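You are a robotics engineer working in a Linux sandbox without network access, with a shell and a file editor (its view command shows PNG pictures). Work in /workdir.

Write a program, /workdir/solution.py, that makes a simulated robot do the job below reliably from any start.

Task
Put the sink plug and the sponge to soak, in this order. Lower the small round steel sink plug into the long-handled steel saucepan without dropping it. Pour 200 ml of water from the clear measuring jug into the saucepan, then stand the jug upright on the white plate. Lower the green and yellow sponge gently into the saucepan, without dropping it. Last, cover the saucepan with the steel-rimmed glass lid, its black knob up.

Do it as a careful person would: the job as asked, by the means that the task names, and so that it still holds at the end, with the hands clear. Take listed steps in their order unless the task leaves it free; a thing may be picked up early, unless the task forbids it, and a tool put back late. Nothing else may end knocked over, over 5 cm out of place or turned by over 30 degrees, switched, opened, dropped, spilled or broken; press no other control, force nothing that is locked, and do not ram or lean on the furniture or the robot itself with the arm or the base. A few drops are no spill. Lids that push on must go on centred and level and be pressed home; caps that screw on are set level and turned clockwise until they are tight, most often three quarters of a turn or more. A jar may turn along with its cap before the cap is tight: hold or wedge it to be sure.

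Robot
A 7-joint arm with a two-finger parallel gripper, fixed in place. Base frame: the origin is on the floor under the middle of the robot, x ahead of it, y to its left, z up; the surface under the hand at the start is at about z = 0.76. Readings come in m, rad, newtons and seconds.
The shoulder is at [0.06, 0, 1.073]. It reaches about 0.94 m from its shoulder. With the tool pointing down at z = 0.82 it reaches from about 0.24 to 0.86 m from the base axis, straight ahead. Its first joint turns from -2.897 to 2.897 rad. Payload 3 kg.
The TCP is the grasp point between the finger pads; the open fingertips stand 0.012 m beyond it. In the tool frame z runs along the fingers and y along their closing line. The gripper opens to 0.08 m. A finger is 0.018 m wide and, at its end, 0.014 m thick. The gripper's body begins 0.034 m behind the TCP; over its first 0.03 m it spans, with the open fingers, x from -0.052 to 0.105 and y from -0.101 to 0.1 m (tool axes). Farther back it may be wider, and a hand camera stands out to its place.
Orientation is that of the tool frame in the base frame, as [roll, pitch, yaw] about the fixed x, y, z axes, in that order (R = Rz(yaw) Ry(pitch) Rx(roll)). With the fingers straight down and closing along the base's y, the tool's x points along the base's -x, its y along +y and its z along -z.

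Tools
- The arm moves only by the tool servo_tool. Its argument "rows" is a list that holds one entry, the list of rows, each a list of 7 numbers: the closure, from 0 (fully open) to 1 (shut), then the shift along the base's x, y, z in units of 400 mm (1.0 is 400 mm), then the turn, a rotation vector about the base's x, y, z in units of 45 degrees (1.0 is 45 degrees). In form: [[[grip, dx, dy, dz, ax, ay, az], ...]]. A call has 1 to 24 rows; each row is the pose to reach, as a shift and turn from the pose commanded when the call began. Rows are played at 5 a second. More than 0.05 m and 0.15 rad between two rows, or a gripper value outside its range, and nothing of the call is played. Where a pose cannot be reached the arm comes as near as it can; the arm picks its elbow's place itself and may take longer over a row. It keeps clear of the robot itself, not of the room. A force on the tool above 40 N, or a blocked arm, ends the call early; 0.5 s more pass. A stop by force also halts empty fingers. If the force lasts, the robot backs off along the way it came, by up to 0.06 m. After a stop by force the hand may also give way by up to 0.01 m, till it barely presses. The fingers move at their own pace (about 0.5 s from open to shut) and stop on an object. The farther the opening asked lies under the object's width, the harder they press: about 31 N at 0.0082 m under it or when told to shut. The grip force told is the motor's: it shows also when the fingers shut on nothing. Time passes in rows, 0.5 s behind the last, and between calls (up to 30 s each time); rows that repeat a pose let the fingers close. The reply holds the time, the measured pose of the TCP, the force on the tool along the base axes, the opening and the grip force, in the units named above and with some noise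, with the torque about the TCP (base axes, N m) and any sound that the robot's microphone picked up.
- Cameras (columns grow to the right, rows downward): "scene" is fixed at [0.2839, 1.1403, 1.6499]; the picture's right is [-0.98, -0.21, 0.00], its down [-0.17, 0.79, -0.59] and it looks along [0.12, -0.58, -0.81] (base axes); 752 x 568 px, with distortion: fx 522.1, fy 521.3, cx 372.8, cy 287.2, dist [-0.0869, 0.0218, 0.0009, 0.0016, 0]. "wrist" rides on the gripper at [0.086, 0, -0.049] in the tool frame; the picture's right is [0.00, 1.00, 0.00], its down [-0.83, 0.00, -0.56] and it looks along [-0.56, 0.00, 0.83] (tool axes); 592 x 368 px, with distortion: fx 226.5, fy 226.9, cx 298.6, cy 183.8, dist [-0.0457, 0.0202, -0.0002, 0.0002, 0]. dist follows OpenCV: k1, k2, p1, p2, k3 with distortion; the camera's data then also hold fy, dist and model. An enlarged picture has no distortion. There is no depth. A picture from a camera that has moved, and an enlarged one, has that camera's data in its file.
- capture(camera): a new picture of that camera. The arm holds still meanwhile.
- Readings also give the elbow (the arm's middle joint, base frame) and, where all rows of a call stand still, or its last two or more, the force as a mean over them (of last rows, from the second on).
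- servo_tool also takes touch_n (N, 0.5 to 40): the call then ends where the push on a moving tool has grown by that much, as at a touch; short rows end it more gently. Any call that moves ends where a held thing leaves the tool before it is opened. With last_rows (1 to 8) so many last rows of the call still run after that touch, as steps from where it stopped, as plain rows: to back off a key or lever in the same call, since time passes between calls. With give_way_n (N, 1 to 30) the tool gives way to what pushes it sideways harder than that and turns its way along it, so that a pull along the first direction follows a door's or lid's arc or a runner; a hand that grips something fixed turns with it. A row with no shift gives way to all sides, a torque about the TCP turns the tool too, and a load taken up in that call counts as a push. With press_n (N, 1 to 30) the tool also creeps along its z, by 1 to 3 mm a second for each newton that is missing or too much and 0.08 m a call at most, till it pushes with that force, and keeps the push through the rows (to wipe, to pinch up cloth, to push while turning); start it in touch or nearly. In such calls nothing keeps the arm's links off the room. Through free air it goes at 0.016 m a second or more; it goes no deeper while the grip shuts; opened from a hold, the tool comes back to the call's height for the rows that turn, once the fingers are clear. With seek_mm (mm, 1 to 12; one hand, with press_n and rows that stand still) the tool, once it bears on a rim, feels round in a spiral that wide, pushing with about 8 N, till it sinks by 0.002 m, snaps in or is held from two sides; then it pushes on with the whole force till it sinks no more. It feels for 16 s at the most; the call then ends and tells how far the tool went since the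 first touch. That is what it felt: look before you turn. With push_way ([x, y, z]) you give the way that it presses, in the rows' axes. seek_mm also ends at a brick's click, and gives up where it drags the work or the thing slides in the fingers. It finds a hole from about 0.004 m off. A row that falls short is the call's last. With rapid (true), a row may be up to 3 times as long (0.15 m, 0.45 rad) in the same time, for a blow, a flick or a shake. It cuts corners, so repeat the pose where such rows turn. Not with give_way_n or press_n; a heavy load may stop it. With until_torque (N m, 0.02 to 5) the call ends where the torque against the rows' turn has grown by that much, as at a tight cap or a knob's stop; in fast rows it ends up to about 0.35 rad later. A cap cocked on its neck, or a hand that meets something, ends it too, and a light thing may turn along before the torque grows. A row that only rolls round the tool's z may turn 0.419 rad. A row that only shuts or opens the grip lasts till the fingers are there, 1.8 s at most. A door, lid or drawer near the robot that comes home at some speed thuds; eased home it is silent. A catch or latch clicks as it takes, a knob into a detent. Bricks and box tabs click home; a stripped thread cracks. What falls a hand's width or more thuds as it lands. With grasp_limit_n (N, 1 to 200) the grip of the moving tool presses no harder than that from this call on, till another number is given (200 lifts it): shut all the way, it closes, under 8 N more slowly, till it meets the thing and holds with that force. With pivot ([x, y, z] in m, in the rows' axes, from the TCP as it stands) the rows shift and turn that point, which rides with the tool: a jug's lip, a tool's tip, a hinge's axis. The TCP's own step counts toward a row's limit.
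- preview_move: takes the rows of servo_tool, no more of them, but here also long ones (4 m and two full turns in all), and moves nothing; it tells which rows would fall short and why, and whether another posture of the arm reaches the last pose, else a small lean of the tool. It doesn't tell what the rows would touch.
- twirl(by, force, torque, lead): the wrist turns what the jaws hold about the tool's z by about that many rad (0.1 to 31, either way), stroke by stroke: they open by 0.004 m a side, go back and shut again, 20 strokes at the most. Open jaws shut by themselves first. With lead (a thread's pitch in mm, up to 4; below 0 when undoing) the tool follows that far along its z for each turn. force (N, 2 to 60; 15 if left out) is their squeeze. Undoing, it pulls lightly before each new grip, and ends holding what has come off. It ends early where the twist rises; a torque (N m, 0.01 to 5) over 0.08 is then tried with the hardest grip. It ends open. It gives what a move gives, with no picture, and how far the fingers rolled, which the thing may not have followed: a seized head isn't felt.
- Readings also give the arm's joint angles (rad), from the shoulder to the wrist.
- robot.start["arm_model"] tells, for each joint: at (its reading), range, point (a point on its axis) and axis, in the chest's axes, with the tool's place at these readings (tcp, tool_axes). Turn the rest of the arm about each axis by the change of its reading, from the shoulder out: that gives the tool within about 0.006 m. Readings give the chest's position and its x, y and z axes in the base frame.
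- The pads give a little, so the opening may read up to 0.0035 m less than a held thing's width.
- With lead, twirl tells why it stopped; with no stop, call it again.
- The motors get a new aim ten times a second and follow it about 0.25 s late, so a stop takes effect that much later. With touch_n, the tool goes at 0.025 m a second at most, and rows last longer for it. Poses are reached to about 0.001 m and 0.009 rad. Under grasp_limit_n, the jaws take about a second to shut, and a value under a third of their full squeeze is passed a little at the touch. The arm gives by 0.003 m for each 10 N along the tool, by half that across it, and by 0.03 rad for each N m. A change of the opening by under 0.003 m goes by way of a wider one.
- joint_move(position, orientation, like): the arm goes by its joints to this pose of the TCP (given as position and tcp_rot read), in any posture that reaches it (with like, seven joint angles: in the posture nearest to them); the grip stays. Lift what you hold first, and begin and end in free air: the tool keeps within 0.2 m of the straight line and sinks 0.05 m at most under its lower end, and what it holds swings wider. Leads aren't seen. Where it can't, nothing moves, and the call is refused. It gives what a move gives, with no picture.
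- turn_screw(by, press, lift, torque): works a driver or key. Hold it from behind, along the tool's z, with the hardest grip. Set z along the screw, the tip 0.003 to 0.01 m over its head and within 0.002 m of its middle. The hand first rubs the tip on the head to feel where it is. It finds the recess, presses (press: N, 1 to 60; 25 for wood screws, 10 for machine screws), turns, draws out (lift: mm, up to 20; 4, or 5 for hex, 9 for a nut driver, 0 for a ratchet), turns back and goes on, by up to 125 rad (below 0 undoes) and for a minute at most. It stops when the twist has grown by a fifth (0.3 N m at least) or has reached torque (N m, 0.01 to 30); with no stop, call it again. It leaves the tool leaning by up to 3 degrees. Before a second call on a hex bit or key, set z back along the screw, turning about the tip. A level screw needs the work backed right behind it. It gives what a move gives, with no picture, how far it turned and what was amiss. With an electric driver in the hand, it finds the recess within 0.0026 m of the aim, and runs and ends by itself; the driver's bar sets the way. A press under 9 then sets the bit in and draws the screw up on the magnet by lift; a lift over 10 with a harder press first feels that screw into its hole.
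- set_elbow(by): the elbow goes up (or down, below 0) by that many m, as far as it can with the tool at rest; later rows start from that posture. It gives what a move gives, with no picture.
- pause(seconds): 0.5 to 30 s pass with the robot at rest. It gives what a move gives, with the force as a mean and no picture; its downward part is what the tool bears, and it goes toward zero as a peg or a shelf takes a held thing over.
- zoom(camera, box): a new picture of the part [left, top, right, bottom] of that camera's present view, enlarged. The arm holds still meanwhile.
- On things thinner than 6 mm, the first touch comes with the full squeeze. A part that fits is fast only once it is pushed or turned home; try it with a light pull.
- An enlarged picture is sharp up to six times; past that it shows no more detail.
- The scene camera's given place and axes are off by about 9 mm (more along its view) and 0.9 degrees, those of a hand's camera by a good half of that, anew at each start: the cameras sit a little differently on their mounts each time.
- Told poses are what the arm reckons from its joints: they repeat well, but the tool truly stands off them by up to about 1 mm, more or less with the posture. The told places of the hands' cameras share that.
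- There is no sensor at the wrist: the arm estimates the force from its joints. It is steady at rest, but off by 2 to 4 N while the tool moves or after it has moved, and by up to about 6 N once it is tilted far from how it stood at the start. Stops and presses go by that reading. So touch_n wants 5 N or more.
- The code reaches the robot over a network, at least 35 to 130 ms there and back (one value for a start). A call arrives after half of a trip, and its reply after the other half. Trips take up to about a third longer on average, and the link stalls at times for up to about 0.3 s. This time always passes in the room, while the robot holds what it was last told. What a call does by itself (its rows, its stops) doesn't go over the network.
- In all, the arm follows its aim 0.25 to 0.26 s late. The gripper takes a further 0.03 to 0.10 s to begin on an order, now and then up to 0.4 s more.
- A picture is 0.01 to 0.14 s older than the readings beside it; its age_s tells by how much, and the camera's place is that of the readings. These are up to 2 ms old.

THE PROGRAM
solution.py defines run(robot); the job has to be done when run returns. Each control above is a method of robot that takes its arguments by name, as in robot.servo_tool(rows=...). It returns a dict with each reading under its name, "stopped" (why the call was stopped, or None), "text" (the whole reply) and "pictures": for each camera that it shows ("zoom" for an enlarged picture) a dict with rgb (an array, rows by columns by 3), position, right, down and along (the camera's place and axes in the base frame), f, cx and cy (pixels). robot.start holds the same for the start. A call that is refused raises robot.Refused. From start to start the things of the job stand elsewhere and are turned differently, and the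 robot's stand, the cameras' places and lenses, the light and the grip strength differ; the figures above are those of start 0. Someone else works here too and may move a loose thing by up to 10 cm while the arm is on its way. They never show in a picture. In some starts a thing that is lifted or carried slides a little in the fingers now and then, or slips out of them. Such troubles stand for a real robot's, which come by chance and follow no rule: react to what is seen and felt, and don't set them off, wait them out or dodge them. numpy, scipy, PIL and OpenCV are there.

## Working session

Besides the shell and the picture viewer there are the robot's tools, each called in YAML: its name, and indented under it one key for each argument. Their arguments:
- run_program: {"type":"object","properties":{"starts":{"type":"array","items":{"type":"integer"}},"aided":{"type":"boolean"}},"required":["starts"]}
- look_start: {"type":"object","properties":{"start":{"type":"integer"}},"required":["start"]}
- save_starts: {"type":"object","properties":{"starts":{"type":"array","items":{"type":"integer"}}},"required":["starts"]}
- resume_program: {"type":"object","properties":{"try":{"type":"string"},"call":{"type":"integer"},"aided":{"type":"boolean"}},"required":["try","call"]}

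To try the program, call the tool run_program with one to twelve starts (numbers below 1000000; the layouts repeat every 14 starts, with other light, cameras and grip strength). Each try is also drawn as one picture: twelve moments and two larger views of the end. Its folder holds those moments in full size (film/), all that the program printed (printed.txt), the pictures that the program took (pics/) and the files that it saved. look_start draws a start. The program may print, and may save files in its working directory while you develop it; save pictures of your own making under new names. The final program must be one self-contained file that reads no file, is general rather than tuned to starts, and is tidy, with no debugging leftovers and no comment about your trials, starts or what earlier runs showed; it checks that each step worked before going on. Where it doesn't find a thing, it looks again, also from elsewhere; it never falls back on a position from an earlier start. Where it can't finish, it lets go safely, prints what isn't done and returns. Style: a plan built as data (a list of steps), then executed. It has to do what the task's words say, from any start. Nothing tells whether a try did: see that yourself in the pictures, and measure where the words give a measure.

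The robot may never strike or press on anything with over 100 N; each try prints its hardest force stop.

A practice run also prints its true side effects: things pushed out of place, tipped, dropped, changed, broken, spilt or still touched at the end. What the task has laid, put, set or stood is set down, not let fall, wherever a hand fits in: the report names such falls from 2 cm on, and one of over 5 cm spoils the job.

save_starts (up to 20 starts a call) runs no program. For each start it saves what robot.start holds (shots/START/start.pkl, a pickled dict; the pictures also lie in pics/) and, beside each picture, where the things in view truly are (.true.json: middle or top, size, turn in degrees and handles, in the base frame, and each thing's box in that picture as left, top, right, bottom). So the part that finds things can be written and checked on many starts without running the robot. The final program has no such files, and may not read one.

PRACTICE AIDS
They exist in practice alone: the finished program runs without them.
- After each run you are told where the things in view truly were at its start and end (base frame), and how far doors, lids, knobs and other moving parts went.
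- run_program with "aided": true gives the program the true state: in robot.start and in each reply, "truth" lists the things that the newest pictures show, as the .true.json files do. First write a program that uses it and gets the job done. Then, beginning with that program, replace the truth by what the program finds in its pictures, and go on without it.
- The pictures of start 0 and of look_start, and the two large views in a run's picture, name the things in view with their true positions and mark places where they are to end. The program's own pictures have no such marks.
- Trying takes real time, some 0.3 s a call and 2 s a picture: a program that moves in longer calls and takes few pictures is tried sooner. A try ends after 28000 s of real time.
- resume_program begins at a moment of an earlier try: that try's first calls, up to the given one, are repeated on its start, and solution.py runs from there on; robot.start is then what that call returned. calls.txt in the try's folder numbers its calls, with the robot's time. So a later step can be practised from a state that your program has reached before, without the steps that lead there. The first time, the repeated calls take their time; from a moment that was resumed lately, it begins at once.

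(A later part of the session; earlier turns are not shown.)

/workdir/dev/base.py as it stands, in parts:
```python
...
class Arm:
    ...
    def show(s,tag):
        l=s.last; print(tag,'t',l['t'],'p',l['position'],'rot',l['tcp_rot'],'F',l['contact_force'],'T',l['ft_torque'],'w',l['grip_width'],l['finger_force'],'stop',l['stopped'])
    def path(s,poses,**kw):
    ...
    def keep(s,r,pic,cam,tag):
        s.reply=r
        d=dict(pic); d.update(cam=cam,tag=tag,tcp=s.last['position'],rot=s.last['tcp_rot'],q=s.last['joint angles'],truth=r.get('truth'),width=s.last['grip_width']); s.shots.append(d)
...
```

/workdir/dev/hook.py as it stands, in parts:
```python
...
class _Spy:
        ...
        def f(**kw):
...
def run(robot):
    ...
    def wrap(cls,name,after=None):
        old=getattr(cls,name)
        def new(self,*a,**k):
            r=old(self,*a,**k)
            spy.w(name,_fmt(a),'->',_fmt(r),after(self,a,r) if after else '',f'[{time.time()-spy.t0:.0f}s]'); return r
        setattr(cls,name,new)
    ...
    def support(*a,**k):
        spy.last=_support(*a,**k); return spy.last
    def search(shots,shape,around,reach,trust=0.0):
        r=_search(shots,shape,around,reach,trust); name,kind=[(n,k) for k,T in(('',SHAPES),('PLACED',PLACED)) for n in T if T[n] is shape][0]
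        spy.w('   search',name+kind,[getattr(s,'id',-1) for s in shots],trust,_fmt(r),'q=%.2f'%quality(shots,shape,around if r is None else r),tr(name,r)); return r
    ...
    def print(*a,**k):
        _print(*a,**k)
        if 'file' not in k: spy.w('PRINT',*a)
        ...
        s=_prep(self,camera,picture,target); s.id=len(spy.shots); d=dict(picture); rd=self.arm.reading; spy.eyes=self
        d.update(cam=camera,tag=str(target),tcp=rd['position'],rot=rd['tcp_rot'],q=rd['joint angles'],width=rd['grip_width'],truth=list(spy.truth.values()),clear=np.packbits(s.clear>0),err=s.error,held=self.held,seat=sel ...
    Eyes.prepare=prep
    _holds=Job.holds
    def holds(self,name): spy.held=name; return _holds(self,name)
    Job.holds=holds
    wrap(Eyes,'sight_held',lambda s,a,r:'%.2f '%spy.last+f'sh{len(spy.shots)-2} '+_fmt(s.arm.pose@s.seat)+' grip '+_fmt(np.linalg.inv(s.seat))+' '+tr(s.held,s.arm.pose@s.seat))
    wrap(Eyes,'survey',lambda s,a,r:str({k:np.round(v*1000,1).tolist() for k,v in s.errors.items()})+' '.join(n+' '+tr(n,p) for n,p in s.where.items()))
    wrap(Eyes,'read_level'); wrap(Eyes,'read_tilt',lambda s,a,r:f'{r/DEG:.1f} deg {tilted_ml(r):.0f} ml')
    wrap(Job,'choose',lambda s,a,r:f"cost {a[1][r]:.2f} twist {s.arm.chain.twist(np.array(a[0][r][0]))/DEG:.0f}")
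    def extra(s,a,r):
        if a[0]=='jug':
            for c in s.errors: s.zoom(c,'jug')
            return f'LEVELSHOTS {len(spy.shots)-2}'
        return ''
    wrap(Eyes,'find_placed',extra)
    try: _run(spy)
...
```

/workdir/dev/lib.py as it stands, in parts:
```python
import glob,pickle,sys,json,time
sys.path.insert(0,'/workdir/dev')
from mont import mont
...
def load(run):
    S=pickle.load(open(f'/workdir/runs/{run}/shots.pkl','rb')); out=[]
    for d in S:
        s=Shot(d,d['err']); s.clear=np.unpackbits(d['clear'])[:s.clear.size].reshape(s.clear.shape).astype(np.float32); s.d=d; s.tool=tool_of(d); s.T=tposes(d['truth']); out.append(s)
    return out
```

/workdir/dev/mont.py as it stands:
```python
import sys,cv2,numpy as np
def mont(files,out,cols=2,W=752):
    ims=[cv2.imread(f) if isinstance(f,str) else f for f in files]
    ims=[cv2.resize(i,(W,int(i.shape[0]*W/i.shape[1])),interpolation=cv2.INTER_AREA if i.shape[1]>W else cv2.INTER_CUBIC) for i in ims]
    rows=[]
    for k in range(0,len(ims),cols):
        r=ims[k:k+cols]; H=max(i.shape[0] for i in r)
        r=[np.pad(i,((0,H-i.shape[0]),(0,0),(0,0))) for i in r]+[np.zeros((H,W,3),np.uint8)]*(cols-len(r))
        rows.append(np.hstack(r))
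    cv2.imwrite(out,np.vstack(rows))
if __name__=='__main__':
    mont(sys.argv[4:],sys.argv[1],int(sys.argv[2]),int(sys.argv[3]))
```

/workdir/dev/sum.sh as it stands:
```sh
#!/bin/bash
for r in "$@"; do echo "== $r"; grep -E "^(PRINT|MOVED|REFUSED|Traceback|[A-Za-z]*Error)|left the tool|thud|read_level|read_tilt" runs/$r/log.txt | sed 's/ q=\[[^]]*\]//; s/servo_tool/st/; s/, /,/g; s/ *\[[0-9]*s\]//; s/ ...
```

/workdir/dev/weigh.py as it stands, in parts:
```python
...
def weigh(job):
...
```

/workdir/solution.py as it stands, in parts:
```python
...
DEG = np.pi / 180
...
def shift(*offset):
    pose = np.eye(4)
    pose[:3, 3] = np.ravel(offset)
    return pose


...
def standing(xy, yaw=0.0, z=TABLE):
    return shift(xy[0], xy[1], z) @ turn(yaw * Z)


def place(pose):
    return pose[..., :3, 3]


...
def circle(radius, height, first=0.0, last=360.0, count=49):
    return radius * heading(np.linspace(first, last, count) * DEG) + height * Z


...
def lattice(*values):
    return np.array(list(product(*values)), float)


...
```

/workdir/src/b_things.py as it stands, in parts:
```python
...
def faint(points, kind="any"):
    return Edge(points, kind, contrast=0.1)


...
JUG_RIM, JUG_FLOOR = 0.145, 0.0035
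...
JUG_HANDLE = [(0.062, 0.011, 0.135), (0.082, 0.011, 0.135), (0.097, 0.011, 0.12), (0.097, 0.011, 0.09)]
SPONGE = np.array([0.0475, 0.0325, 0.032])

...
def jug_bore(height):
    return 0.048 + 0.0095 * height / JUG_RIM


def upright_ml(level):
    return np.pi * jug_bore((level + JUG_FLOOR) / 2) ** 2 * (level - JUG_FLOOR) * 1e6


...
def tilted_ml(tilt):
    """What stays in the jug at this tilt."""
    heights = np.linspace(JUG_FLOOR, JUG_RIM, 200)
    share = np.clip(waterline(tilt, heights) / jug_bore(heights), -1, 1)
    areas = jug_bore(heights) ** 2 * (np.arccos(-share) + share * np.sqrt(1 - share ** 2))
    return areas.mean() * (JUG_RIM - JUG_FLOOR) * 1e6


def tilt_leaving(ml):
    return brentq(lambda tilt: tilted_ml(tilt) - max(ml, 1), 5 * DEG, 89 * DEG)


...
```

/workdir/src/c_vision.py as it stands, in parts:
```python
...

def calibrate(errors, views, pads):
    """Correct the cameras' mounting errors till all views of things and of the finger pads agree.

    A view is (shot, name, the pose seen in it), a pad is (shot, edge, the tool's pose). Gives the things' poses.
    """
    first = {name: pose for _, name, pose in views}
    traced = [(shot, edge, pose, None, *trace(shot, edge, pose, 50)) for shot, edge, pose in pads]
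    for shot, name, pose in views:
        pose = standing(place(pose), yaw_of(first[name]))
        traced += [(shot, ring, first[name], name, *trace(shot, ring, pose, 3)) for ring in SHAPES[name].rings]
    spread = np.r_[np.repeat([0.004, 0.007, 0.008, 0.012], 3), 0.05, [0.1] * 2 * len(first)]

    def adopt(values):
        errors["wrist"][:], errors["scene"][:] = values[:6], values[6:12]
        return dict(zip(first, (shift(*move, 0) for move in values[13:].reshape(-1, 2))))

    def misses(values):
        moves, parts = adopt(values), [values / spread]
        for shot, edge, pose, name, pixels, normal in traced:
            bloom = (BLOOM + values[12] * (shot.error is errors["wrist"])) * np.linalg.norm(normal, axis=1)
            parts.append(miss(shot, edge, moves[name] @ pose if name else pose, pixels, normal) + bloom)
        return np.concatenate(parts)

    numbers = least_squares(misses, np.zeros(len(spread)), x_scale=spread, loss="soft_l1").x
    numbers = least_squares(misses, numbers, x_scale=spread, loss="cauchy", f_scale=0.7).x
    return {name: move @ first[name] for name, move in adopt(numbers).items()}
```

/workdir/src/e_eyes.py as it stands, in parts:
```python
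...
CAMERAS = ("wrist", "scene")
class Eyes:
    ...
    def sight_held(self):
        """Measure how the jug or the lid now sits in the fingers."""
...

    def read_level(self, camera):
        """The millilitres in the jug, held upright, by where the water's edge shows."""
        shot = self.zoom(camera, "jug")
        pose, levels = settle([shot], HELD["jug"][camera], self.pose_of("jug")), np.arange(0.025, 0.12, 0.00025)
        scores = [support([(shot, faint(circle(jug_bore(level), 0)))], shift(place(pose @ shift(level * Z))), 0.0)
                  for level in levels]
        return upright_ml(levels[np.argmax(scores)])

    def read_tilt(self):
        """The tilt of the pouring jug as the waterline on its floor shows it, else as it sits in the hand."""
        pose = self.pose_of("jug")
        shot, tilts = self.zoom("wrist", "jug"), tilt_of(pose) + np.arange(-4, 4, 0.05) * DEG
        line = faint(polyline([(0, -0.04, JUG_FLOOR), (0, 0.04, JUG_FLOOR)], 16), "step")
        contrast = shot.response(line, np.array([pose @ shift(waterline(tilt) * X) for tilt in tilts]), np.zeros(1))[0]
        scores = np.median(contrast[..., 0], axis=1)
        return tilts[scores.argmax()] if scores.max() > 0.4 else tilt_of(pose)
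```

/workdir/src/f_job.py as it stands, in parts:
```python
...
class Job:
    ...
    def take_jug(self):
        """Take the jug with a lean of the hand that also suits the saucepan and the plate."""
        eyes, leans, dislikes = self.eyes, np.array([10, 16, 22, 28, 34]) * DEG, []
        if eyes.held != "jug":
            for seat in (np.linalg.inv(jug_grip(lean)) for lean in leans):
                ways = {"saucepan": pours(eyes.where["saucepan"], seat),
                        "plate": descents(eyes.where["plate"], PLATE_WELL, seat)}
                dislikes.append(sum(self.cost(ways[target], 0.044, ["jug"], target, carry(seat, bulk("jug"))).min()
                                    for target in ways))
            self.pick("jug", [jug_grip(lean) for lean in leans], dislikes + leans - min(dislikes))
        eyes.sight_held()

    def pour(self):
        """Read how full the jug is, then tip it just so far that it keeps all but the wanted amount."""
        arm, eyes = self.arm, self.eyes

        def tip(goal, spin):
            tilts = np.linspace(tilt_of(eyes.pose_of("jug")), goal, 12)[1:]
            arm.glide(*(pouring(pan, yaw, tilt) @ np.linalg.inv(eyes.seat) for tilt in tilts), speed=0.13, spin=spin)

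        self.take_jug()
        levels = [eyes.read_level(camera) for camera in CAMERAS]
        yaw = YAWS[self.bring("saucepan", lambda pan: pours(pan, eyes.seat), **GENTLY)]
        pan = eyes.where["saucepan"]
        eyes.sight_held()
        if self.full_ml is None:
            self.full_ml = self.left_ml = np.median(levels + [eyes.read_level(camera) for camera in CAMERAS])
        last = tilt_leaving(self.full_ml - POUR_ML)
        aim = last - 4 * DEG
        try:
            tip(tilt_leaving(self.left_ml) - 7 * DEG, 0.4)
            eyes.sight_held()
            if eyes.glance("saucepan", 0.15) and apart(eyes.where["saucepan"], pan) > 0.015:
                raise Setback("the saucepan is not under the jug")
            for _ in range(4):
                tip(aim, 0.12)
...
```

View /workdir/view/a.png

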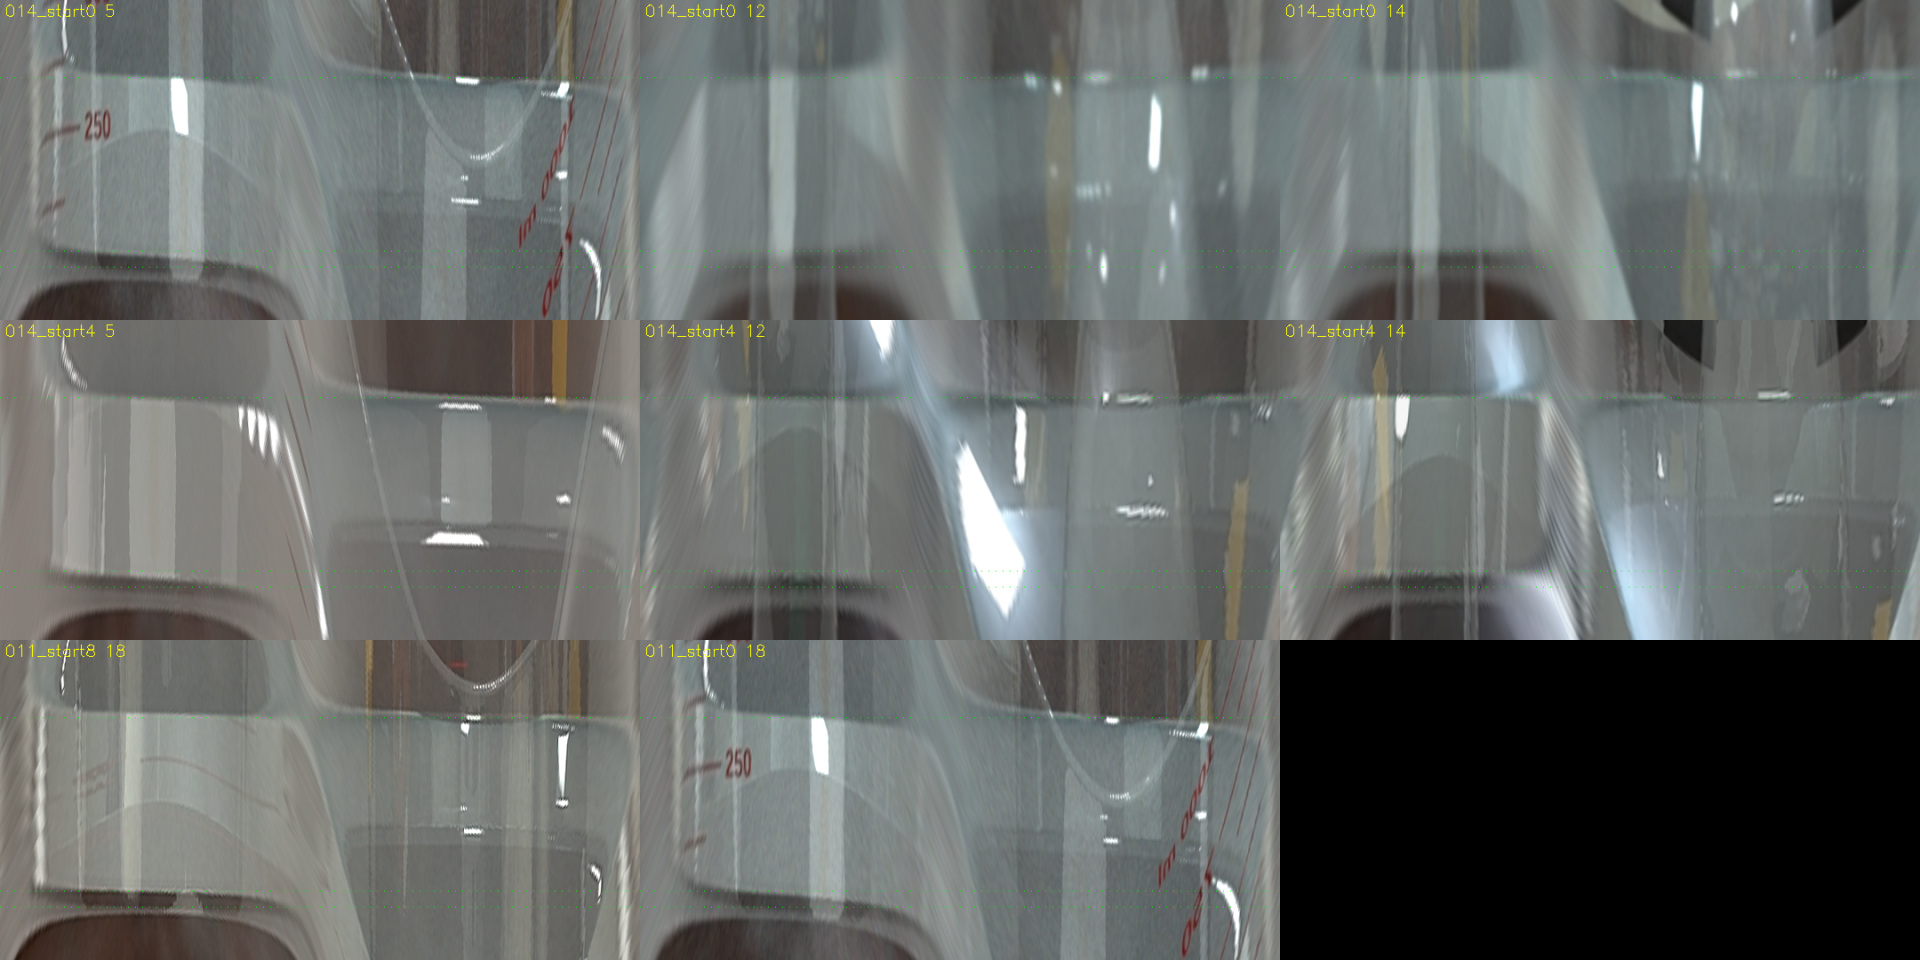

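```bash
cd /workdir && python - <<'E'
p='src/b_things.py'; s=open(p).read()
s=s.replace('''    return areas.mean() * (JUG_RIM - JUG_FLOOR) * 1e6
''','''    return areas.mean() * (JUG_RIM - JUG_FLOOR) * 1e6 + CLINGING_ML
''').replace("tilted_ml(tilt) - max(ml, 1)","tilted_ml(tilt) - max(ml, CLINGING_ML + 1)")
s=s.replace('''SPONGE = np.array''','''JUG_FOOT = [faint(circle(*ring, -60, 60, 21), "step") for ring in ((0.05, 0.0005), (0.0482, JUG_FLOOR))]
CLINGING_ML = 16  # what the spout and surface tension hold back in a tilted jug
SPONGE = np.array''')
open(p,'w').write(s)
p='src/e_eyes.py'; s=open(p).read()
a=s.index('    def read_level'); b=s.index('    def read_tilt')
s=s[:a]+s[b:]
open(p,'w').write(s)
p='src/c_vision.py'; s=open(p).read()
s=s.replace('''def calibrate(''','''def read_level(shot, jug):
    """The millilitres in the standing jug, from its floor up to the water's edge, and how clearly both show."""
    x, y, _ = shot.picture["position"] - place(jug)
    facing = standing(place(jug), np.arctan2(y, x), jug[2, 3])
    poses = np.array([facing @ shift(*offset, 0) for offset in lattice(*[np.arange(-0.003, 0.003, 0.0002)] * 2)])
    feet = support(product([shot], JUG_FOOT), poses, 0.0)
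    levels = np.arange(0.025, 0.12, 0.0002)
    tops = [support([(shot, faint(circle(jug_bore(level), level)))], poses[feet.argmax()], 0.0) for level in levels]
    return upright_ml(levels[np.argmax(tops)]), min(feet.max(), max(tops))


def calibrate(''')
open(p,'w').write(s)
p='src/f_job.py'; s=open(p).read()
s=s.replace('''        levels = [eyes.read_level(camera) for camera in CAMERAS]
''','').replace('''        eyes.sight_held()
        if self.full_ml is None:
            self.full_ml = self.left_ml = np.median(levels + [eyes.read_level(camera) for camera in CAMERAS])
''','''        if self.full_ml is None:
            self.full_ml = self.left_ml = 300  # TEMPORARY
''')
open(p,'w').write(s)
p='dev/hook.py'; s=open(p).read()
s=s.replace("wrap(Eyes,'read_level'); ","")
open(p,'w').write(s)
p='dev/weigh.py'; s=open(p).read()
s=s.replace("-50*DEG","-40*DEG")
open(p,'w').write(s)
E
cat > dev/t19.py <<'E'
from lib import *
for run in sys.argv[1:]:
    S=load(run); L=[s for s in S if s.d.get('note') in('far','hover','close','grasp')]
    print(run,*[f"{s.d['cam'][0]}{s.d['note'][0]} %.0f(%.2f)"%read_level(s,s.d['where']['jug']) for s in L])
E
python dev/t19.py 014_start0 014_start4; cat src/*.py dev/weigh.py dev/hook.py > solution.py; python -c "import solution"
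```

```text
014_start0 sf 312(0.74) wh 319(0.69) sh 314(0.77) wc 312(0.68) sc 314(0.70) wg 316(0.64) sg 314(0.73)
014_start4 sf 322(0.80) wh 308(0.62) sh 309(0.77) wc 293(0.71) sc 308(0.76) wg 309(0.60) sg 304(0.77)
```

run_program:
  starts: [1,2,3,5,6,7,8,9,10,11,12,13]
  aided: true

```text
start 1: the program ran to its end; ended at 162 s after 93 calls; force stops 0; side effects: none; picture: runs/015_start1/film.png
truly, at the start (base frame, m): plug middle [0.259, 0.393, 0.773], turned -33.0 degrees; saucepan middle [0.433, 0.65, 0.809], turned 0.0 degrees; measuring jug middle [0.175, 0.67, 0.832], turned 0.0 degrees; side plate middle [0.298, 0.875, 0.77], turned -76.0 degrees; sponge middle [0.108, 0.481, 0.776]; saucepan lid middle [0.555, 0.419, 0.789], turned 88.0 degrees; storage jar lid middle [0.005, 0.665, 0.894], turned 12.0 degrees; storage jar middle [0.005, 0.665, 0.829], turned 12.0 degrees
truly, at the end (base frame, m): plug middle [0.259, 0.393, 0.773], turned -33.0 degrees; saucepan middle [0.433, 0.65, 0.809], turned 0.0 degrees; measuring jug middle [0.299, 0.859, 0.839], turned -100.0 degrees; side plate middle [0.298, 0.875, 0.77], turned -76.0 degrees; sponge middle [0.108, 0.481, 0.776]; saucepan lid middle [0.555, 0.419, 0.789], turned 88.0 degrees; storage jar lid middle [0.005, 0.665, 0.894], turned 12.0 degrees; big grinder jar middle [0.527, 0.9, 0.833], turned 0.0 degrees; storage jar middle [0.005, 0.665, 0.829], turned 12.0 degrees; steel milk jug middle [0.159, 1.084, 0.828], turned 150.0 degrees; flour sieve middle [0.315, 1.085, 0.784], turned 0.0 degrees; almond bowl middle [-0.02, 0.865, 0.783], turned 0.0 degrees
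truly, parts that move: kitchen scale tare button slides from 0 (shut) to 2 (open) mm: -0 at the start, -0 to -0 on the way, -0 at the end
Poured about 213 ml.
All steps are done.

start 2: the program ran to its end; ended at 197 s after 128 calls; force stops 0; side effects: none; picture: runs/015_start2/film.png
truly, at the start (base frame, m): plug middle [0.238, 0.295, 0.773], turned -5.0 degrees; saucepan middle [0.533, 0.55, 0.809], turned 0.0 degrees; measuring jug middle [0.275, 0.57, 0.832], turned 0.0 degrees; side plate middle [0.34, 0.76, 0.77], turned 179.0 degrees; sponge middle [0.133, 0.393, 0.776]; saucepan lid middle [0.863, 0.319, 0.789], turned -141.0 degrees; storage jar lid middle [0.105, 0.565, 0.894], turned 12.0 degrees; storage jar middle [0.105, 0.565, 0.829], turned 12.0 degrees
truly, at the end (base frame, m): plug middle [0.238, 0.295, 0.773], turned -5.0 degrees; saucepan middle [0.533, 0.55, 0.809], turned 0.0 degrees; measuring jug middle [0.347, 0.745, 0.839], turned -81.0 degrees; side plate middle [0.34, 0.76, 0.77], turned 179.0 degrees; sponge middle [0.133, 0.393, 0.776]; saucepan lid middle [0.863, 0.319, 0.789], turned -141.0 degrees; storage jar lid middle [0.105, 0.565, 0.894], turned 12.0 degrees; big grinder jar middle [0.627, 0.8, 0.833], turned 0.0 degrees; storage jar middle [0.105, 0.565, 0.829], turned 12.0 degrees; steel milk jug middle [0.259, 0.984, 0.828], turned 150.0 degrees; almond bowl middle [0.08, 0.765, 0.783], turned 0.0 degrees; flour sieve middle [0.415, 0.985, 0.784], turned 0.0 degrees
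truly, parts that move: kitchen scale tare button slides from 0 (shut) to 2 (open) mm: -0 at the start, -0 to -0 on the way, -0 at the end
Poured about 184 ml.
Poured about 198 ml.
All steps are done.

start 3: the program ran to its end; ended at 161 s after 96 calls; force stops 0; side effects: none; picture: runs/015_start3/film.png
truly, at the start (base frame, m): plug middle [0.248, 0.383, 0.773], turned 80.0 degrees; saucepan middle [0.483, 0.65, 0.809], turned 0.0 degrees; measuring jug middle [0.209, 0.618, 0.832], turned -95.0 degrees; side plate middle [0.209, 0.887, 0.77], turned 87.0 degrees; sponge middle [0.078, 0.441, 0.776]; saucepan lid middle [0.643, 0.413, 0.789], turned -79.0 degrees; storage jar lid middle [0.055, 0.665, 0.894], turned 12.0 degrees
truly, at the end (base frame, m): plug middle [0.248, 0.383, 0.773], turned 80.0 degrees; saucepan middle [0.483, 0.65, 0.809], turned 0.0 degrees; measuring jug middle [0.215, 0.872, 0.839], turned -79.0 degrees; side plate middle [0.209, 0.887, 0.77], turned 87.0 degrees; sponge middle [0.078, 0.441, 0.776]; saucepan lid middle [0.643, 0.413, 0.789], turned -79.0 degrees; storage jar lid middle [0.055, 0.665, 0.894], turned 12.0 degrees; storage jar middle [0.055, 0.665, 0.829], turned 12.0 degrees; almond bowl middle [0.03, 0.865, 0.783], turned 0.0 degrees; steel milk jug middle [0.209, 1.084, 0.828], turned 150.0 degrees; cardamom bowl middle [0.035, 0.975, 0.774], turned 0.0 degrees; spice pot lid middle [0.04, 1.095, 0.844], turned 0.0 degrees; flour sieve middle [0.365, 1.085, 0.784], turned 0.0 degrees; spoon middle [-0.055, 0.685, 0.769], turned 94.0 degrees; big grinder jar middle [0.577, 0.9, 0.833], turned 0.0 degrees
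truly, parts that move: kitchen scale tare button slides from 0 (shut) to 2 (open) mm: -0 at the start, -0 to -0 on the way, -0 at the end
Poured about 200 ml.
All steps are done.

start 5: the program ran to its end; ended at 158 s after 90 calls; force stops 0; side effects: none; picture: runs/015_start5/film.png
truly, at the start (base frame, m): plug middle [0.562, -0.057, 0.773], turned -39.0 degrees; saucepan middle [0.766, 0.083, 0.809], turned -45.0 degrees; measuring jug middle [0.597, 0.28, 0.832], turned -45.0 degrees; side plate middle [0.771, 0.417, 0.77], turned -45.0 degrees; sponge middle [0.339, 0.221, 0.776]; saucepan lid middle [0.808, -0.262, 0.789], turned 48.0 degrees; storage jar lid middle [0.474, 0.396, 0.894], turned -33.0 degrees
truly, at the end (base frame, m): plug middle [0.562, -0.057, 0.773], turned -39.0 degrees; saucepan middle [0.766, 0.083, 0.809], turned -45.0 degrees; measuring jug middle [0.756, 0.411, 0.839], turned -137.0 degrees; side plate middle [0.771, 0.417, 0.77], turned -45.0 degrees; sponge middle [0.339, 0.221, 0.776]; saucepan lid middle [0.808, -0.262, 0.789], turned 48.0 degrees; storage jar lid middle [0.474, 0.396, 0.894], turned -33.0 degrees; storage jar middle [0.474, 0.396, 0.829], turned -33.0 degrees; almond bowl middle [0.598, 0.555, 0.783], turned -45.0 degrees; steel milk jug middle [0.879, 0.583, 0.828], turned 105.0 degrees; big grinder jar middle [1.009, 0.193, 0.833], turned -45.0 degrees; cardamom bowl middle [0.679, 0.629, 0.774], turned -45.0 degrees; flour sieve middle [0.99, 0.474, 0.784], turned -45.0 degrees; spice pot lid middle [0.767, 0.711, 0.844], turned -45.0 degrees
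truly, parts that move: kitchen scale tare button slides from 0 (shut) to 2 (open) mm: -0 at the start, -0 to -0 on the way, -0 at the end
Poured about 196 ml.
All steps are done.

start 6: the program ran to its end; ended at 162 s after 96 calls; force stops 0; side effects: none; picture: runs/015_start6/film.png
truly, at the start (base frame, m): plug middle [0.232, 0.488, 0.773], turned -80.0 degrees; saucepan middle [0.483, 0.6, 0.809], turned 0.0 degrees; measuring jug middle [0.225, 0.62, 0.832], turned 0.0 degrees; side plate middle [0.284, 0.824, 0.77], turned -106.0 degrees; sponge middle [0.051, 0.476, 0.776]; saucepan lid middle [0.678, 0.395, 0.789], turned -93.0 degrees
truly, at the end (base frame, m): plug middle [0.232, 0.488, 0.773], turned -80.0 degrees; saucepan middle [0.483, 0.6, 0.809], turned 0.0 degrees; measuring jug middle [0.283, 0.81, 0.839], turned -90.0 degrees; side plate middle [0.284, 0.824, 0.77], turned -106.0 degrees; sponge middle [0.051, 0.476, 0.776]; saucepan lid middle [0.678, 0.395, 0.789], turned -93.0 degrees; storage jar lid middle [0.055, 0.615, 0.894], turned 12.0 degrees; storage jar middle [0.055, 0.615, 0.829], turned 12.0 degrees; big grinder jar middle [0.577, 0.85, 0.833], turned 0.0 degrees; steel milk jug middle [0.209, 1.034, 0.828], turned 150.0 degrees; almond bowl middle [0.03, 0.815, 0.783], turned 0.0 degrees; flour sieve middle [0.365, 1.035, 0.784], turned 0.0 degrees; cardamom bowl middle [0.035, 0.925, 0.774], turned 0.0 degrees
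truly, parts that move: kitchen scale tare button slides from 0 (shut) to 2 (open) mm: -0 at the start, -0 to -0 on the way, -0 at the end
Poured about 199 ml.
All steps are done.

start 7: the program ran to its end; ended at 158 s after 95 calls; force stops 0; side effects: none; picture: runs/015_start7/film.png
truly, at the start (base frame, m): plug middle [0.384, 0.385, 0.773], turned 173.0 degrees; saucepan middle [0.483, 0.55, 0.809], turned 0.0 degrees; measuring jug middle [0.225, 0.57, 0.832], turned 0.0 degrees; side plate middle [0.222, 0.777, 0.77], turned 178.0 degrees; sponge middle [0.252, 0.37, 0.776]; saucepan lid middle [0.599, 0.348, 0.789], turned -96.0 degrees; storage jar lid middle [0.055, 0.565, 0.894], turned 12.0 degrees; storage jar middle [0.055, 0.565, 0.829], turned 12.0 degrees
truly, at the end (base frame, m): plug middle [0.384, 0.385, 0.773], turned 173.0 degrees; saucepan middle [0.483, 0.55, 0.809], turned 0.0 degrees; measuring jug middle [0.223, 0.762, 0.839], turned -81.0 degrees; side plate middle [0.222, 0.777, 0.77], turned 177.0 degrees; sponge middle [0.252, 0.37, 0.776]; saucepan lid middle [0.599, 0.348, 0.789], turned -96.0 degrees; storage jar lid middle [0.055, 0.565, 0.894], turned 12.0 degrees; storage jar middle [0.055, 0.565, 0.829], turned 12.0 degrees; almond bowl middle [0.03, 0.765, 0.783], turned 0.0 degrees; steel milk jug middle [0.209, 0.984, 0.828], turned 150.0 degrees; cardamom bowl middle [0.035, 0.875, 0.774], turned 0.0 degrees; spice pot lid middle [0.04, 0.995, 0.844], turned 0.0 degrees; big grinder jar middle [0.577, 0.8, 0.833], turned 0.0 degrees; flour sieve middle [0.365, 0.985, 0.784], turned 0.0 degrees
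truly, parts that move: kitchen scale tare button slides from 0 (shut) to 2 (open) mm: -0 at the start, -0 to -0 on the way, -0 at the end
Poured about 199 ml.
All steps are done.

start 8: the program ran to its end; ended at 157 s after 95 calls; force stops 0; side effects: none; picture: runs/015_start8/film.png
truly, at the start (base frame, m): plug middle [0.348, -0.471, 0.773], turned 23.0 degrees; saucepan middle [0.6, -0.433, 0.809], turned -90.0 degrees; measuring jug middle [0.62, -0.175, 0.832], turned -90.0 degrees; side plate middle [0.811, -0.235, 0.77], turned 92.0 degrees; sponge middle [0.314, -0.225, 0.776]; saucepan lid middle [0.352, -0.754, 0.789], turned 4.0 degrees; storage jar lid middle [0.615, -0.005, 0.894], turned -78.0 degrees
truly, at the end (base frame, m): plug middle [0.348, -0.471, 0.773], turned 23.0 degrees; saucepan middle [0.6, -0.433, 0.809], turned -90.0 degrees; measuring jug middle [0.795, -0.232, 0.839], turned 178.0 degrees; side plate middle [0.811, -0.235, 0.77], turned 92.0 degrees; sponge middle [0.314, -0.225, 0.776]; saucepan lid middle [0.352, -0.754, 0.789], turned 4.0 degrees; storage jar lid middle [0.615, -0.005, 0.894], turned -78.0 degrees; storage jar middle [0.615, -0.005, 0.829], turned -78.0 degrees; big grinder jar middle [0.85, -0.527, 0.833], turned -90.0 degrees; almond bowl middle [0.815, 0.02, 0.783], turned -90.0 degrees; steel milk jug middle [1.034, -0.16, 0.828], turned 60.0 degrees; flour sieve middle [1.035, -0.315, 0.784], turned -90.0 degrees
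truly, parts that move: kitchen scale tare button slides from 0 (shut) to 2 (open) mm: -0 at the start, -0 to -0 on the way, -0 at the end
Poured about 197 ml.
All steps are done.

start 9: the program ran to its end; ended at 167 s after 100 calls; force stops 0; side effects: none; picture: runs/015_start9/film.png
truly, at the start (base frame, m): plug middle [0.546, -0.065, 0.773], turned -149.0 degrees; saucepan middle [0.801, 0.047, 0.809], turned -45.0 degrees; measuring jug middle [0.633, 0.244, 0.832], turned -45.0 degrees; side plate middle [0.783, 0.359, 0.77], turned -41.0 degrees; sponge middle [0.433, 0.071, 0.776]; saucepan lid middle [0.815, -0.276, 0.789], turned -41.0 degrees
truly, at the end (base frame, m): plug middle [0.546, -0.065, 0.773], turned -149.0 degrees; saucepan middle [0.801, 0.047, 0.809], turned -45.0 degrees; measuring jug middle [0.776, 0.342, 0.839], turned -130.0 degrees; side plate middle [0.783, 0.359, 0.77], turned -41.0 degrees; sponge middle [0.433, 0.071, 0.776]; saucepan lid middle [0.815, -0.276, 0.789], turned -41.0 degrees; storage jar lid middle [0.509, 0.361, 0.894], turned -33.0 degrees; storage jar middle [0.509, 0.361, 0.829], turned -33.0 degrees; almond bowl middle [0.633, 0.52, 0.783], turned -45.0 degrees; steel milk jug middle [0.914, 0.548, 0.828], turned 105.0 degrees; big grinder jar middle [1.044, 0.158, 0.833], turned -45.0 degrees; cardamom bowl middle [0.714, 0.594, 0.774], turned -45.0 degrees
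truly, parts that move: kitchen scale tare button slides from 0 (shut) to 2 (open) mm: -0 at the start, -0 to -0 on the way, -0 at the end
Poured about 203 ml.
All steps are done.

start 10: the program ran to its end; ended at 155 s after 90 calls; force stops 0; side effects: none; picture: runs/015_start10/film.png
truly, at the start (base frame, m): plug middle [0.523, -0.018, 0.773], turned -67.0 degrees; saucepan middle [0.731, 0.118, 0.809], turned -45.0 degrees; measuring jug middle [0.51, 0.289, 0.832], turned -125.0 degrees; side plate middle [0.702, 0.47, 0.77], turned -137.0 degrees; sponge middle [0.293, 0.228, 0.776]; saucepan lid middle [0.845, -0.26, 0.789], turned 135.0 degrees
truly, at the end (base frame, m): saucepan middle [0.731, 0.118, 0.809], turned -45.0 degrees; measuring jug middle [0.697, 0.456, 0.839], turned -122.0 degrees; side plate middle [0.702, 0.47, 0.77], turned -137.0 degrees; sponge middle [0.293, 0.228, 0.776]; saucepan lid middle [0.845, -0.26, 0.789], turned 135.0 degrees; storage jar lid middle [0.438, 0.431, 0.894], turned -33.0 degrees; storage jar middle [0.438, 0.431, 0.829], turned -33.0 degrees; almond bowl middle [0.562, 0.59, 0.783], turned -45.0 degrees; steel milk jug middle [0.844, 0.618, 0.828], turned 105.0 degrees; cardamom bowl middle [0.643, 0.665, 0.774], turned -45.0 degrees; spice pot lid middle [0.732, 0.746, 0.844], turned -45.0 degrees; big grinder jar middle [0.973, 0.229, 0.833], turned -45.0 degrees; flour sieve middle [0.955, 0.509, 0.784], turned -45.0 degrees
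truly, parts that move: kitchen scale tare button slides from 0 (shut) to 2 (open) mm: -0 at the start, -0 to -0 on the way, -0 at the end
Poured about 202 ml.
All steps are done.

start 11: the program ran to its end; ended at 158 s after 95 calls; force stops 0; side effects: none; picture: runs/015_start11/film.png
truly, at the start (base frame, m): plug middle [0.412, 0.291, 0.773], turned -8.0 degrees; saucepan middle [0.483, 0.55, 0.809], turned 0.0 degrees; measuring jug middle [0.225, 0.57, 0.832], turned 0.0 degrees; side plate middle [0.25, 0.79, 0.77], turned 0.0 degrees; sponge middle [0.076, 0.395, 0.776]; saucepan lid middle [0.821, 0.361, 0.789], turned -80.0 degrees
truly, at the end (base frame, m): saucepan middle [0.483, 0.55, 0.809], turned 0.0 degrees; measuring jug middle [0.256, 0.775, 0.839], turned -81.0 degrees; side plate middle [0.25, 0.79, 0.77], turned 0.0 degrees; sponge middle [0.076, 0.395, 0.776]; saucepan lid middle [0.821, 0.361, 0.789], turned -80.0 degrees; storage jar lid middle [0.055, 0.565, 0.894], turned 12.0 degrees; storage jar middle [0.055, 0.565, 0.829], turned 12.0 degrees; steel milk jug middle [0.209, 0.984, 0.828], turned 150.0 degrees; almond bowl middle [0.03, 0.765, 0.783], turned 0.0 degrees; big grinder jar middle [0.577, 0.8, 0.833], turned 0.0 degrees; cardamom bowl middle [0.035, 0.875, 0.774], turned 0.0 degrees; flour sieve middle [0.365, 0.985, 0.784], turned 0.0 degrees; spice pot lid middle [0.04, 0.995, 0.844], turned 0.0 degrees
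truly, parts that move: kitchen scale tare button slides from 0 (shut) to 2 (open) mm: -0 at the start, -0 to -0 on the way, -0 at the end
Poured about 207 ml.
All steps are done.

start 12: the program ran to its end; ended at 167 s after 96 calls; force stops 0; side effects: none; picture: runs/015_start12/film.png
truly, at the start (base frame, m): plug middle [0.307, 0.496, 0.773], turned 111.0 degrees; saucepan middle [0.433, 0.65, 0.809], turned 0.0 degrees; measuring jug middle [0.175, 0.67, 0.832], turned 0.0 degrees; side plate middle [0.2, 0.89, 0.77], turned 0.0 degrees; sponge middle [-0.009, 0.403, 0.776]; saucepan lid middle [0.752, 0.411, 0.789], turned 90.0 degrees
truly, at the end (base frame, m): plug middle [0.307, 0.496, 0.773], turned 111.0 degrees; saucepan middle [0.433, 0.65, 0.809], turned 0.0 degrees; measuring jug middle [0.206, 0.875, 0.839], turned -77.0 degrees; side plate middle [0.2, 0.89, 0.77], turned 0.0 degrees; sponge middle [-0.009, 0.403, 0.776]; saucepan lid middle [0.752, 0.411, 0.789], turned 90.0 degrees; storage jar lid middle [0.005, 0.665, 0.894], turned 12.0 degrees; storage jar middle [0.005, 0.665, 0.829], turned 12.0 degrees; steel milk jug middle [0.159, 1.084, 0.828], turned 150.0 degrees; almond bowl middle [-0.02, 0.865, 0.783], turned 0.0 degrees; big grinder jar middle [0.527, 0.9, 0.833], turned 0.0 degrees; cardamom bowl middle [-0.015, 0.975, 0.774], turned 0.0 degrees; flour sieve middle [0.315, 1.085, 0.784], turned 0.0 degrees; spice pot lid middle [-0.01, 1.095, 0.844], turned 0.0 degrees
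truly, parts that move: kitchen scale tare button slides from 0 (shut) to 2 (open) mm: -0 at the start, -0 to -0 on the way, -0 at the end
Poured about 198 ml.
All steps are done.

start 13: the program ran to its end; ended at 172 s after 97 calls; force stops 0; side effects: none; picture: runs/015_start13/film.png
truly, at the start (base frame, m): plug middle [0.457, 0.34, 0.773], turned -138.0 degrees; saucepan middle [0.533, 0.6, 0.809], turned 0.0 degrees; measuring jug middle [0.275, 0.62, 0.832], turned 0.0 degrees; side plate middle [0.317, 0.823, 0.77], turned -106.0 degrees; sponge middle [0.256, 0.427, 0.776]; saucepan lid middle [0.692, 0.386, 0.789], turned 15.0 degrees; storage jar lid middle [0.105, 0.615, 0.894], turned 12.0 degrees; storage jar middle [0.105, 0.615, 0.829], turned 12.0 degrees
truly, at the end (base frame, m): plug middle [0.457, 0.34, 0.773], turned -138.0 degrees; saucepan middle [0.533, 0.6, 0.809], turned 0.0 degrees; measuring jug middle [0.322, 0.808, 0.839], turned -92.0 degrees; side plate middle [0.317, 0.823, 0.77], turned -106.0 degrees; sponge middle [0.256, 0.427, 0.776]; saucepan lid middle [0.692, 0.386, 0.789], turned 15.0 degrees; storage jar lid middle [0.105, 0.615, 0.894], turned 12.0 degrees; storage jar middle [0.105, 0.615, 0.829], turned 12.0 degrees; almond bowl middle [0.08, 0.815, 0.783], turned 0.0 degrees; steel milk jug middle [0.259, 1.034, 0.828], turned 150.0 degrees; big grinder jar middle [0.627, 0.85, 0.833], turned 0.0 degrees; cardamom bowl middle [0.085, 0.925, 0.774], turned 0.0 degrees; flour sieve middle [0.415, 1.035, 0.784], turned 0.0 degrees; spice pot lid middle [0.09, 1.045, 0.844], turned 0.0 degrees
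truly, parts that move: kitchen scale tare button slides from 0 (shut) to 2 (open) mm: -0 at the start, -0 to -0 on the way, -0 at the end
Poured about 201 ml.
All steps are done.
```

```bash
cd /workdir; R=$(cd runs; ls -dv 015*); dev/sum.sh $R | sed 's/MOVED storage jar[^;]*;//g' | cut -c1-600; python dev/t19.py $R; cat > dev/scales.py <<'E'
import sys,cv2,os,numpy as np
sys.path.insert(0,'/workdir/dev')
from mont import mont
ims=[]
for r in sys.argv[1:]:
    for k in(0,1):
        f=f'/workdir/runs/{r}/scale{k}.png'
        if not os.path.exists(f): continue
        im=cv2.imread(f); h,w=im.shape[:2]; im=cv2.warpAffine(im,cv2.getRotationMatrix2D((w/2,h/2),235,1),(w,h)); cv2.putText(im,f'{r[9:]} {k}',(5,60),0,2,(0,0,255),4); ims.append(im)
mont(ims,'/workdir/view/a.png',6,260)
E
rm -f view/a.png; python dev/scales.py $R
```

```text
== 015_start1
1.187 68.0 deg 165 ml;1.280 73.4 deg 87 ml;PRINT Poured about 213 ml.;PRINT All steps are done.;
== 015_start2
1.188 68.0 deg 165 ml;1.256 72.0 deg 105 ml;1.255 71.9 deg 106 ml;1.243 71.2 deg 116 ml;PRINT Poured about 184 ml.;1.244 71.3 deg 115 ml;1.241 71.1 deg 117 ml;1.261 72.2 deg 102 ml;PRINT Poured about 198 ml.;PRINT All steps are done.;
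== 015_start3
1.179 67.5 deg 173 ml;1.245 71.4 deg 114 ml;1.263 72.4 deg 100 ml;PRINT Poured about 200 ml.;PRINT All steps are done.;
== 015_start5
1.193 68.3 deg 160 ml;1.259 72.1 deg 104 ml;PRINT Poured about 196 ml.;PRINT All steps are done.;
== 015_start6
1.173 67.2 deg 178 ml;1.253 71.8 deg 108 ml;1.262 72.3 deg 101 ml;PRINT Poured about 199 ml.;PRINT All steps are done.;
== 015_start7
1.198 68.6 deg 155 ml;1.247 71.4 deg 113 ml;1.262 72.3 deg 101 ml;PRINT Poured about 199 ml.;PRINT All steps are done.;
== 015_start8
1.140 65.3 deg 212 ml;1.248 71.5 deg 112 ml;1.260 72.2 deg 103 ml;PRINT Poured about 197 ml.;PRINT All steps are done.;
== 015_start9
1.182 67.7 deg 170 ml;1.249 71.6 deg 111 ml;1.255 71.9 deg 106 ml;1.268 72.6 deg 97 ml;PRINT Poured about 203 ml.;PRINT All steps are done.;
== 015_start10
1.192 68.3 deg 160 ml;1.266 72.5 deg 98 ml;PRINT Poured about 202 ml.;PRINT All steps are done.;
== 015_start11
1.194 68.4 deg 158 ml;1.253 71.8 deg 108 ml;1.273 72.9 deg 93 ml;PRINT Poured about 207 ml.;PRINT All steps are done.;
== 015_start12
1.199 68.7 deg 154 ml;1.253 71.8 deg 108 ml;1.261 72.2 deg 102 ml;PRINT Poured about 198 ml.;PRINT All steps are done.;
== 015_start13
1.182 67.7 deg 170 ml;1.253 71.8 deg 108 ml;1.264 72.4 deg 99 ml;PRINT Poured about 201 ml.;PRINT All steps are done.;
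015_start1 sf 314(0.56) wh 299(0.62) sh 312(0.55) wc 275(0.11) sc 308(0.62) wg 311(0.25) sg 314(0.34)
015_start2 sf 309(0.79) wh 340(0.64) sh 309(0.78) wc 312(0.61) sc 311(0.79) wg 325(0.27) sg 309(0.80)
015_start3 sf 308(0.85) wh 312(0.67) sh 304(0.80) wc 304(0.59) sc 303(0.80) wg 299(0.47) sg 304(0.80)
015_start5 sf 308(0.43) wh 312(0.65) sh 303(0.44) wc 270(0.60) sc 306(0.44) wg 885(0.25) sg 304(0.43)
015_start6 sf 314(0.59) wh 322(0.65) sh 314(0.60) wc 306(0.64) sc 312(0.59) wg 321(0.23) sg 314(0.59)
015_start7 sf 317(0.63) wh 319(0.65) sh 317(0.63) wc 311(0.61) sc 317(0.62) wg 319(0.27) sg 317(0.62)
015_start8 sf 308(0.80) wh 314(0.71) sh 308(0.83) wc 314(0.38) sc 306(0.82) wg 861(0.18) sg 308(0.80)
015_start9 sf 325(0.70) wh 316(0.69) sh 329(0.69) wc 306(0.62) sc 325(0.67) wg 316(0.29) sg 327(0.70)
015_start10 sf 308(0.79) wh 316(0.66) sh 308(0.78) wc 309(0.75) sc 309(0.75) wg 312(0.71) sg 308(0.75)
015_start11 sf 330(0.67) wh 319(0.66) sh 325(0.67) wc 317(0.60) sc 325(0.68) wg 883(0.28) sg 325(0.66)
015_start12 sf 311(0.42) wh 301(0.63) sh 312(0.50) wc 301(0.12) sc 308(0.51) wg 303(0.21) sg 303(0.54)
015_start13 sf 274(0.11) wh 324(0.57) sh 270(0.15) wc 304(0.62) sc 272(0.15) wg 299(0.31) sg 308(0.11)
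```

View /workdir/view/a.png

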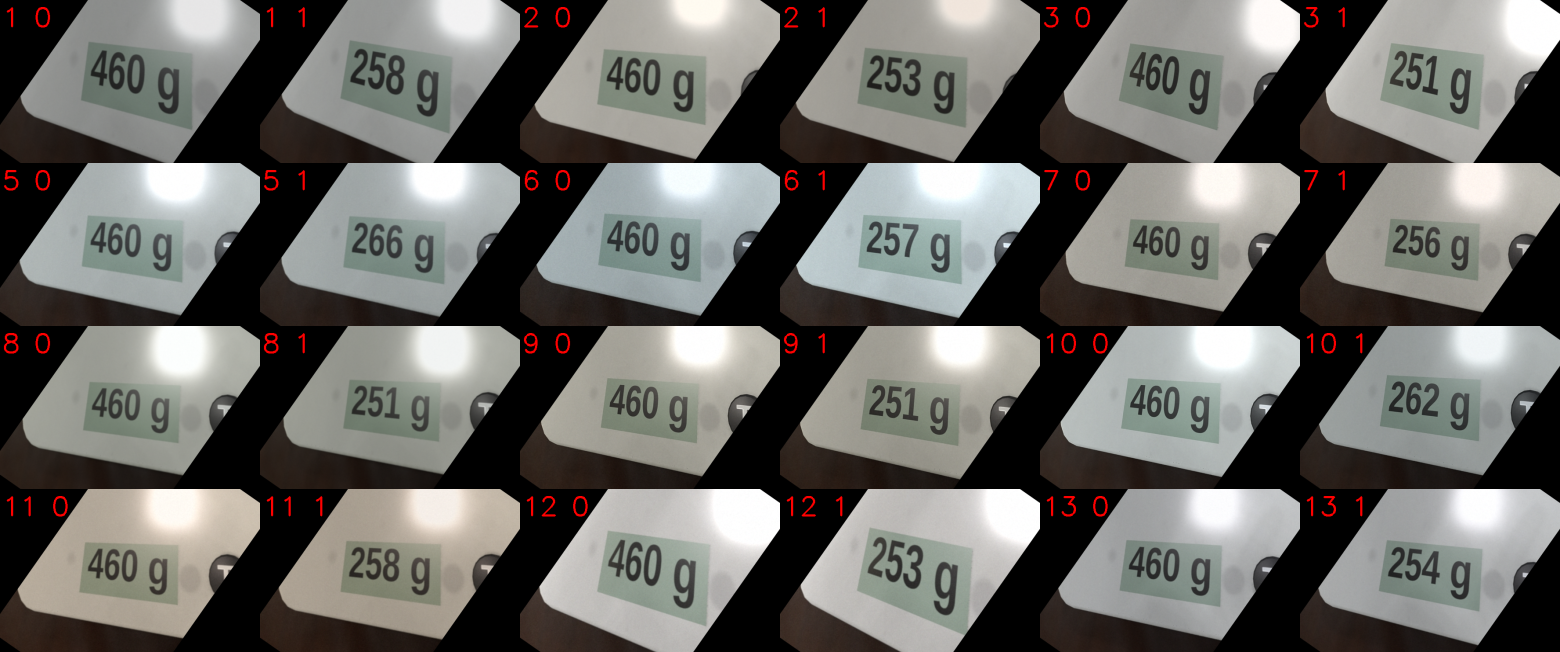

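```bash
cd /workdir && cat > dev/weights.py <<'E'
LEFT={'014_start0':115,'014_start4':108,**{f'015_start{k}':v for k,v in {1:98,2:93,3:91,5:106,6:97,7:96,8:91,9:91,10:102,11:98,12:93,13:94}.items()}}
E
cat > dev/t20.py <<'E'
from lib import *
from weights import LEFT
import re
rows=[]; keep={}
for run,left in LEFT.items():
    log=open(f'/workdir/runs/{run}/log.txt').read()
    T=re.findall(r'tilt ([\d.]+)> grip.*tilt ([\d.]+)> err.*tilt (\d+) \[\d+s\]\n.*\nread_tilt \(\) -> \S+ (\S+) deg',log)
    print(run,left,*['/'.join(t) for t in T[-4:]]); t=list(map(float,T[-1])); rows.append([left,tilted_ml(t[0]*DEG),tilted_ml(t[3]*DEG)])
    S=pickle.load(open(f'/workdir/runs/{run}/shots.pkl','rb')); i=int(re.search(r'LEVELSHOTS (\d+)',log)[1])
    for d in S[i:i+2]: d['note']='plate'
    keep[run]=[d for d in S if d.get('note') in('far','hover','close','grasp','plate')]
r=np.array(rows); e=r[:,1:]-r[:,:1]; e=np.c_[e,e.mean(1)]; print(e.mean(0),e.std(0))
pickle.dump(keep,open('/workdir/dev/levels.pkl','wb'))
E
python dev/t20.py
```

```text
014_start0 115 67.0/165.1/67/67.0 70.6/165.4/71/70.3 71.3/165.6/71/71.3
014_start4 108 66.5/169.4/66/66.8 70.5/169.6/70/69.8 71.9/169.5/72/71.5
015_start1 98 69.2/158.7/69/68.0 75.1/157.0/73/73.4
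015_start2 93 72.0/169.1/73/71.2 68.3/167.2/68/71.3 69.0/167.6/69/71.1 70.6/167.4/70/72.2
015_start3 91 67.8/157.2/68/67.5 72.3/157.6/72/71.4 73.2/157.8/73/72.4
015_start5 106 68.7/168.6/68/68.3 72.9/168.5/72/72.1
015_start6 97 68.4/167.7/67/67.2 73.5/167.7/72/71.8 74.1/167.9/73/72.3
015_start7 96 68.6/168.9/68/68.6 72.3/169.0/72/71.4 73.1/169.1/73/72.3
015_start8 91 65.3/169.7/65/65.3 72.4/169.9/72/71.5 73.3/169.9/73/72.2
015_start9 91 68.4/168.4/68/67.7 72.7/168.5/72/71.6 73.3/168.7/73/71.9 73.7/168.7/73/72.6
015_start10 102 68.7/169.3/68/68.3 72.8/169.3/72/72.5
015_start11 98 68.4/169.1/68/68.4 72.3/169.1/72/71.8 72.9/169.1/72/72.9
015_start12 93 69.3/153.7/69/68.7 72.5/153.9/72/71.8 72.8/154.4/73/72.2
015_start13 94 68.4/169.0/68/67.7 73.3/168.9/73/71.8 73.8/168.8/73/72.4
[-5.27  2.97 -1.15] [13.24  6.28  8.84]
```

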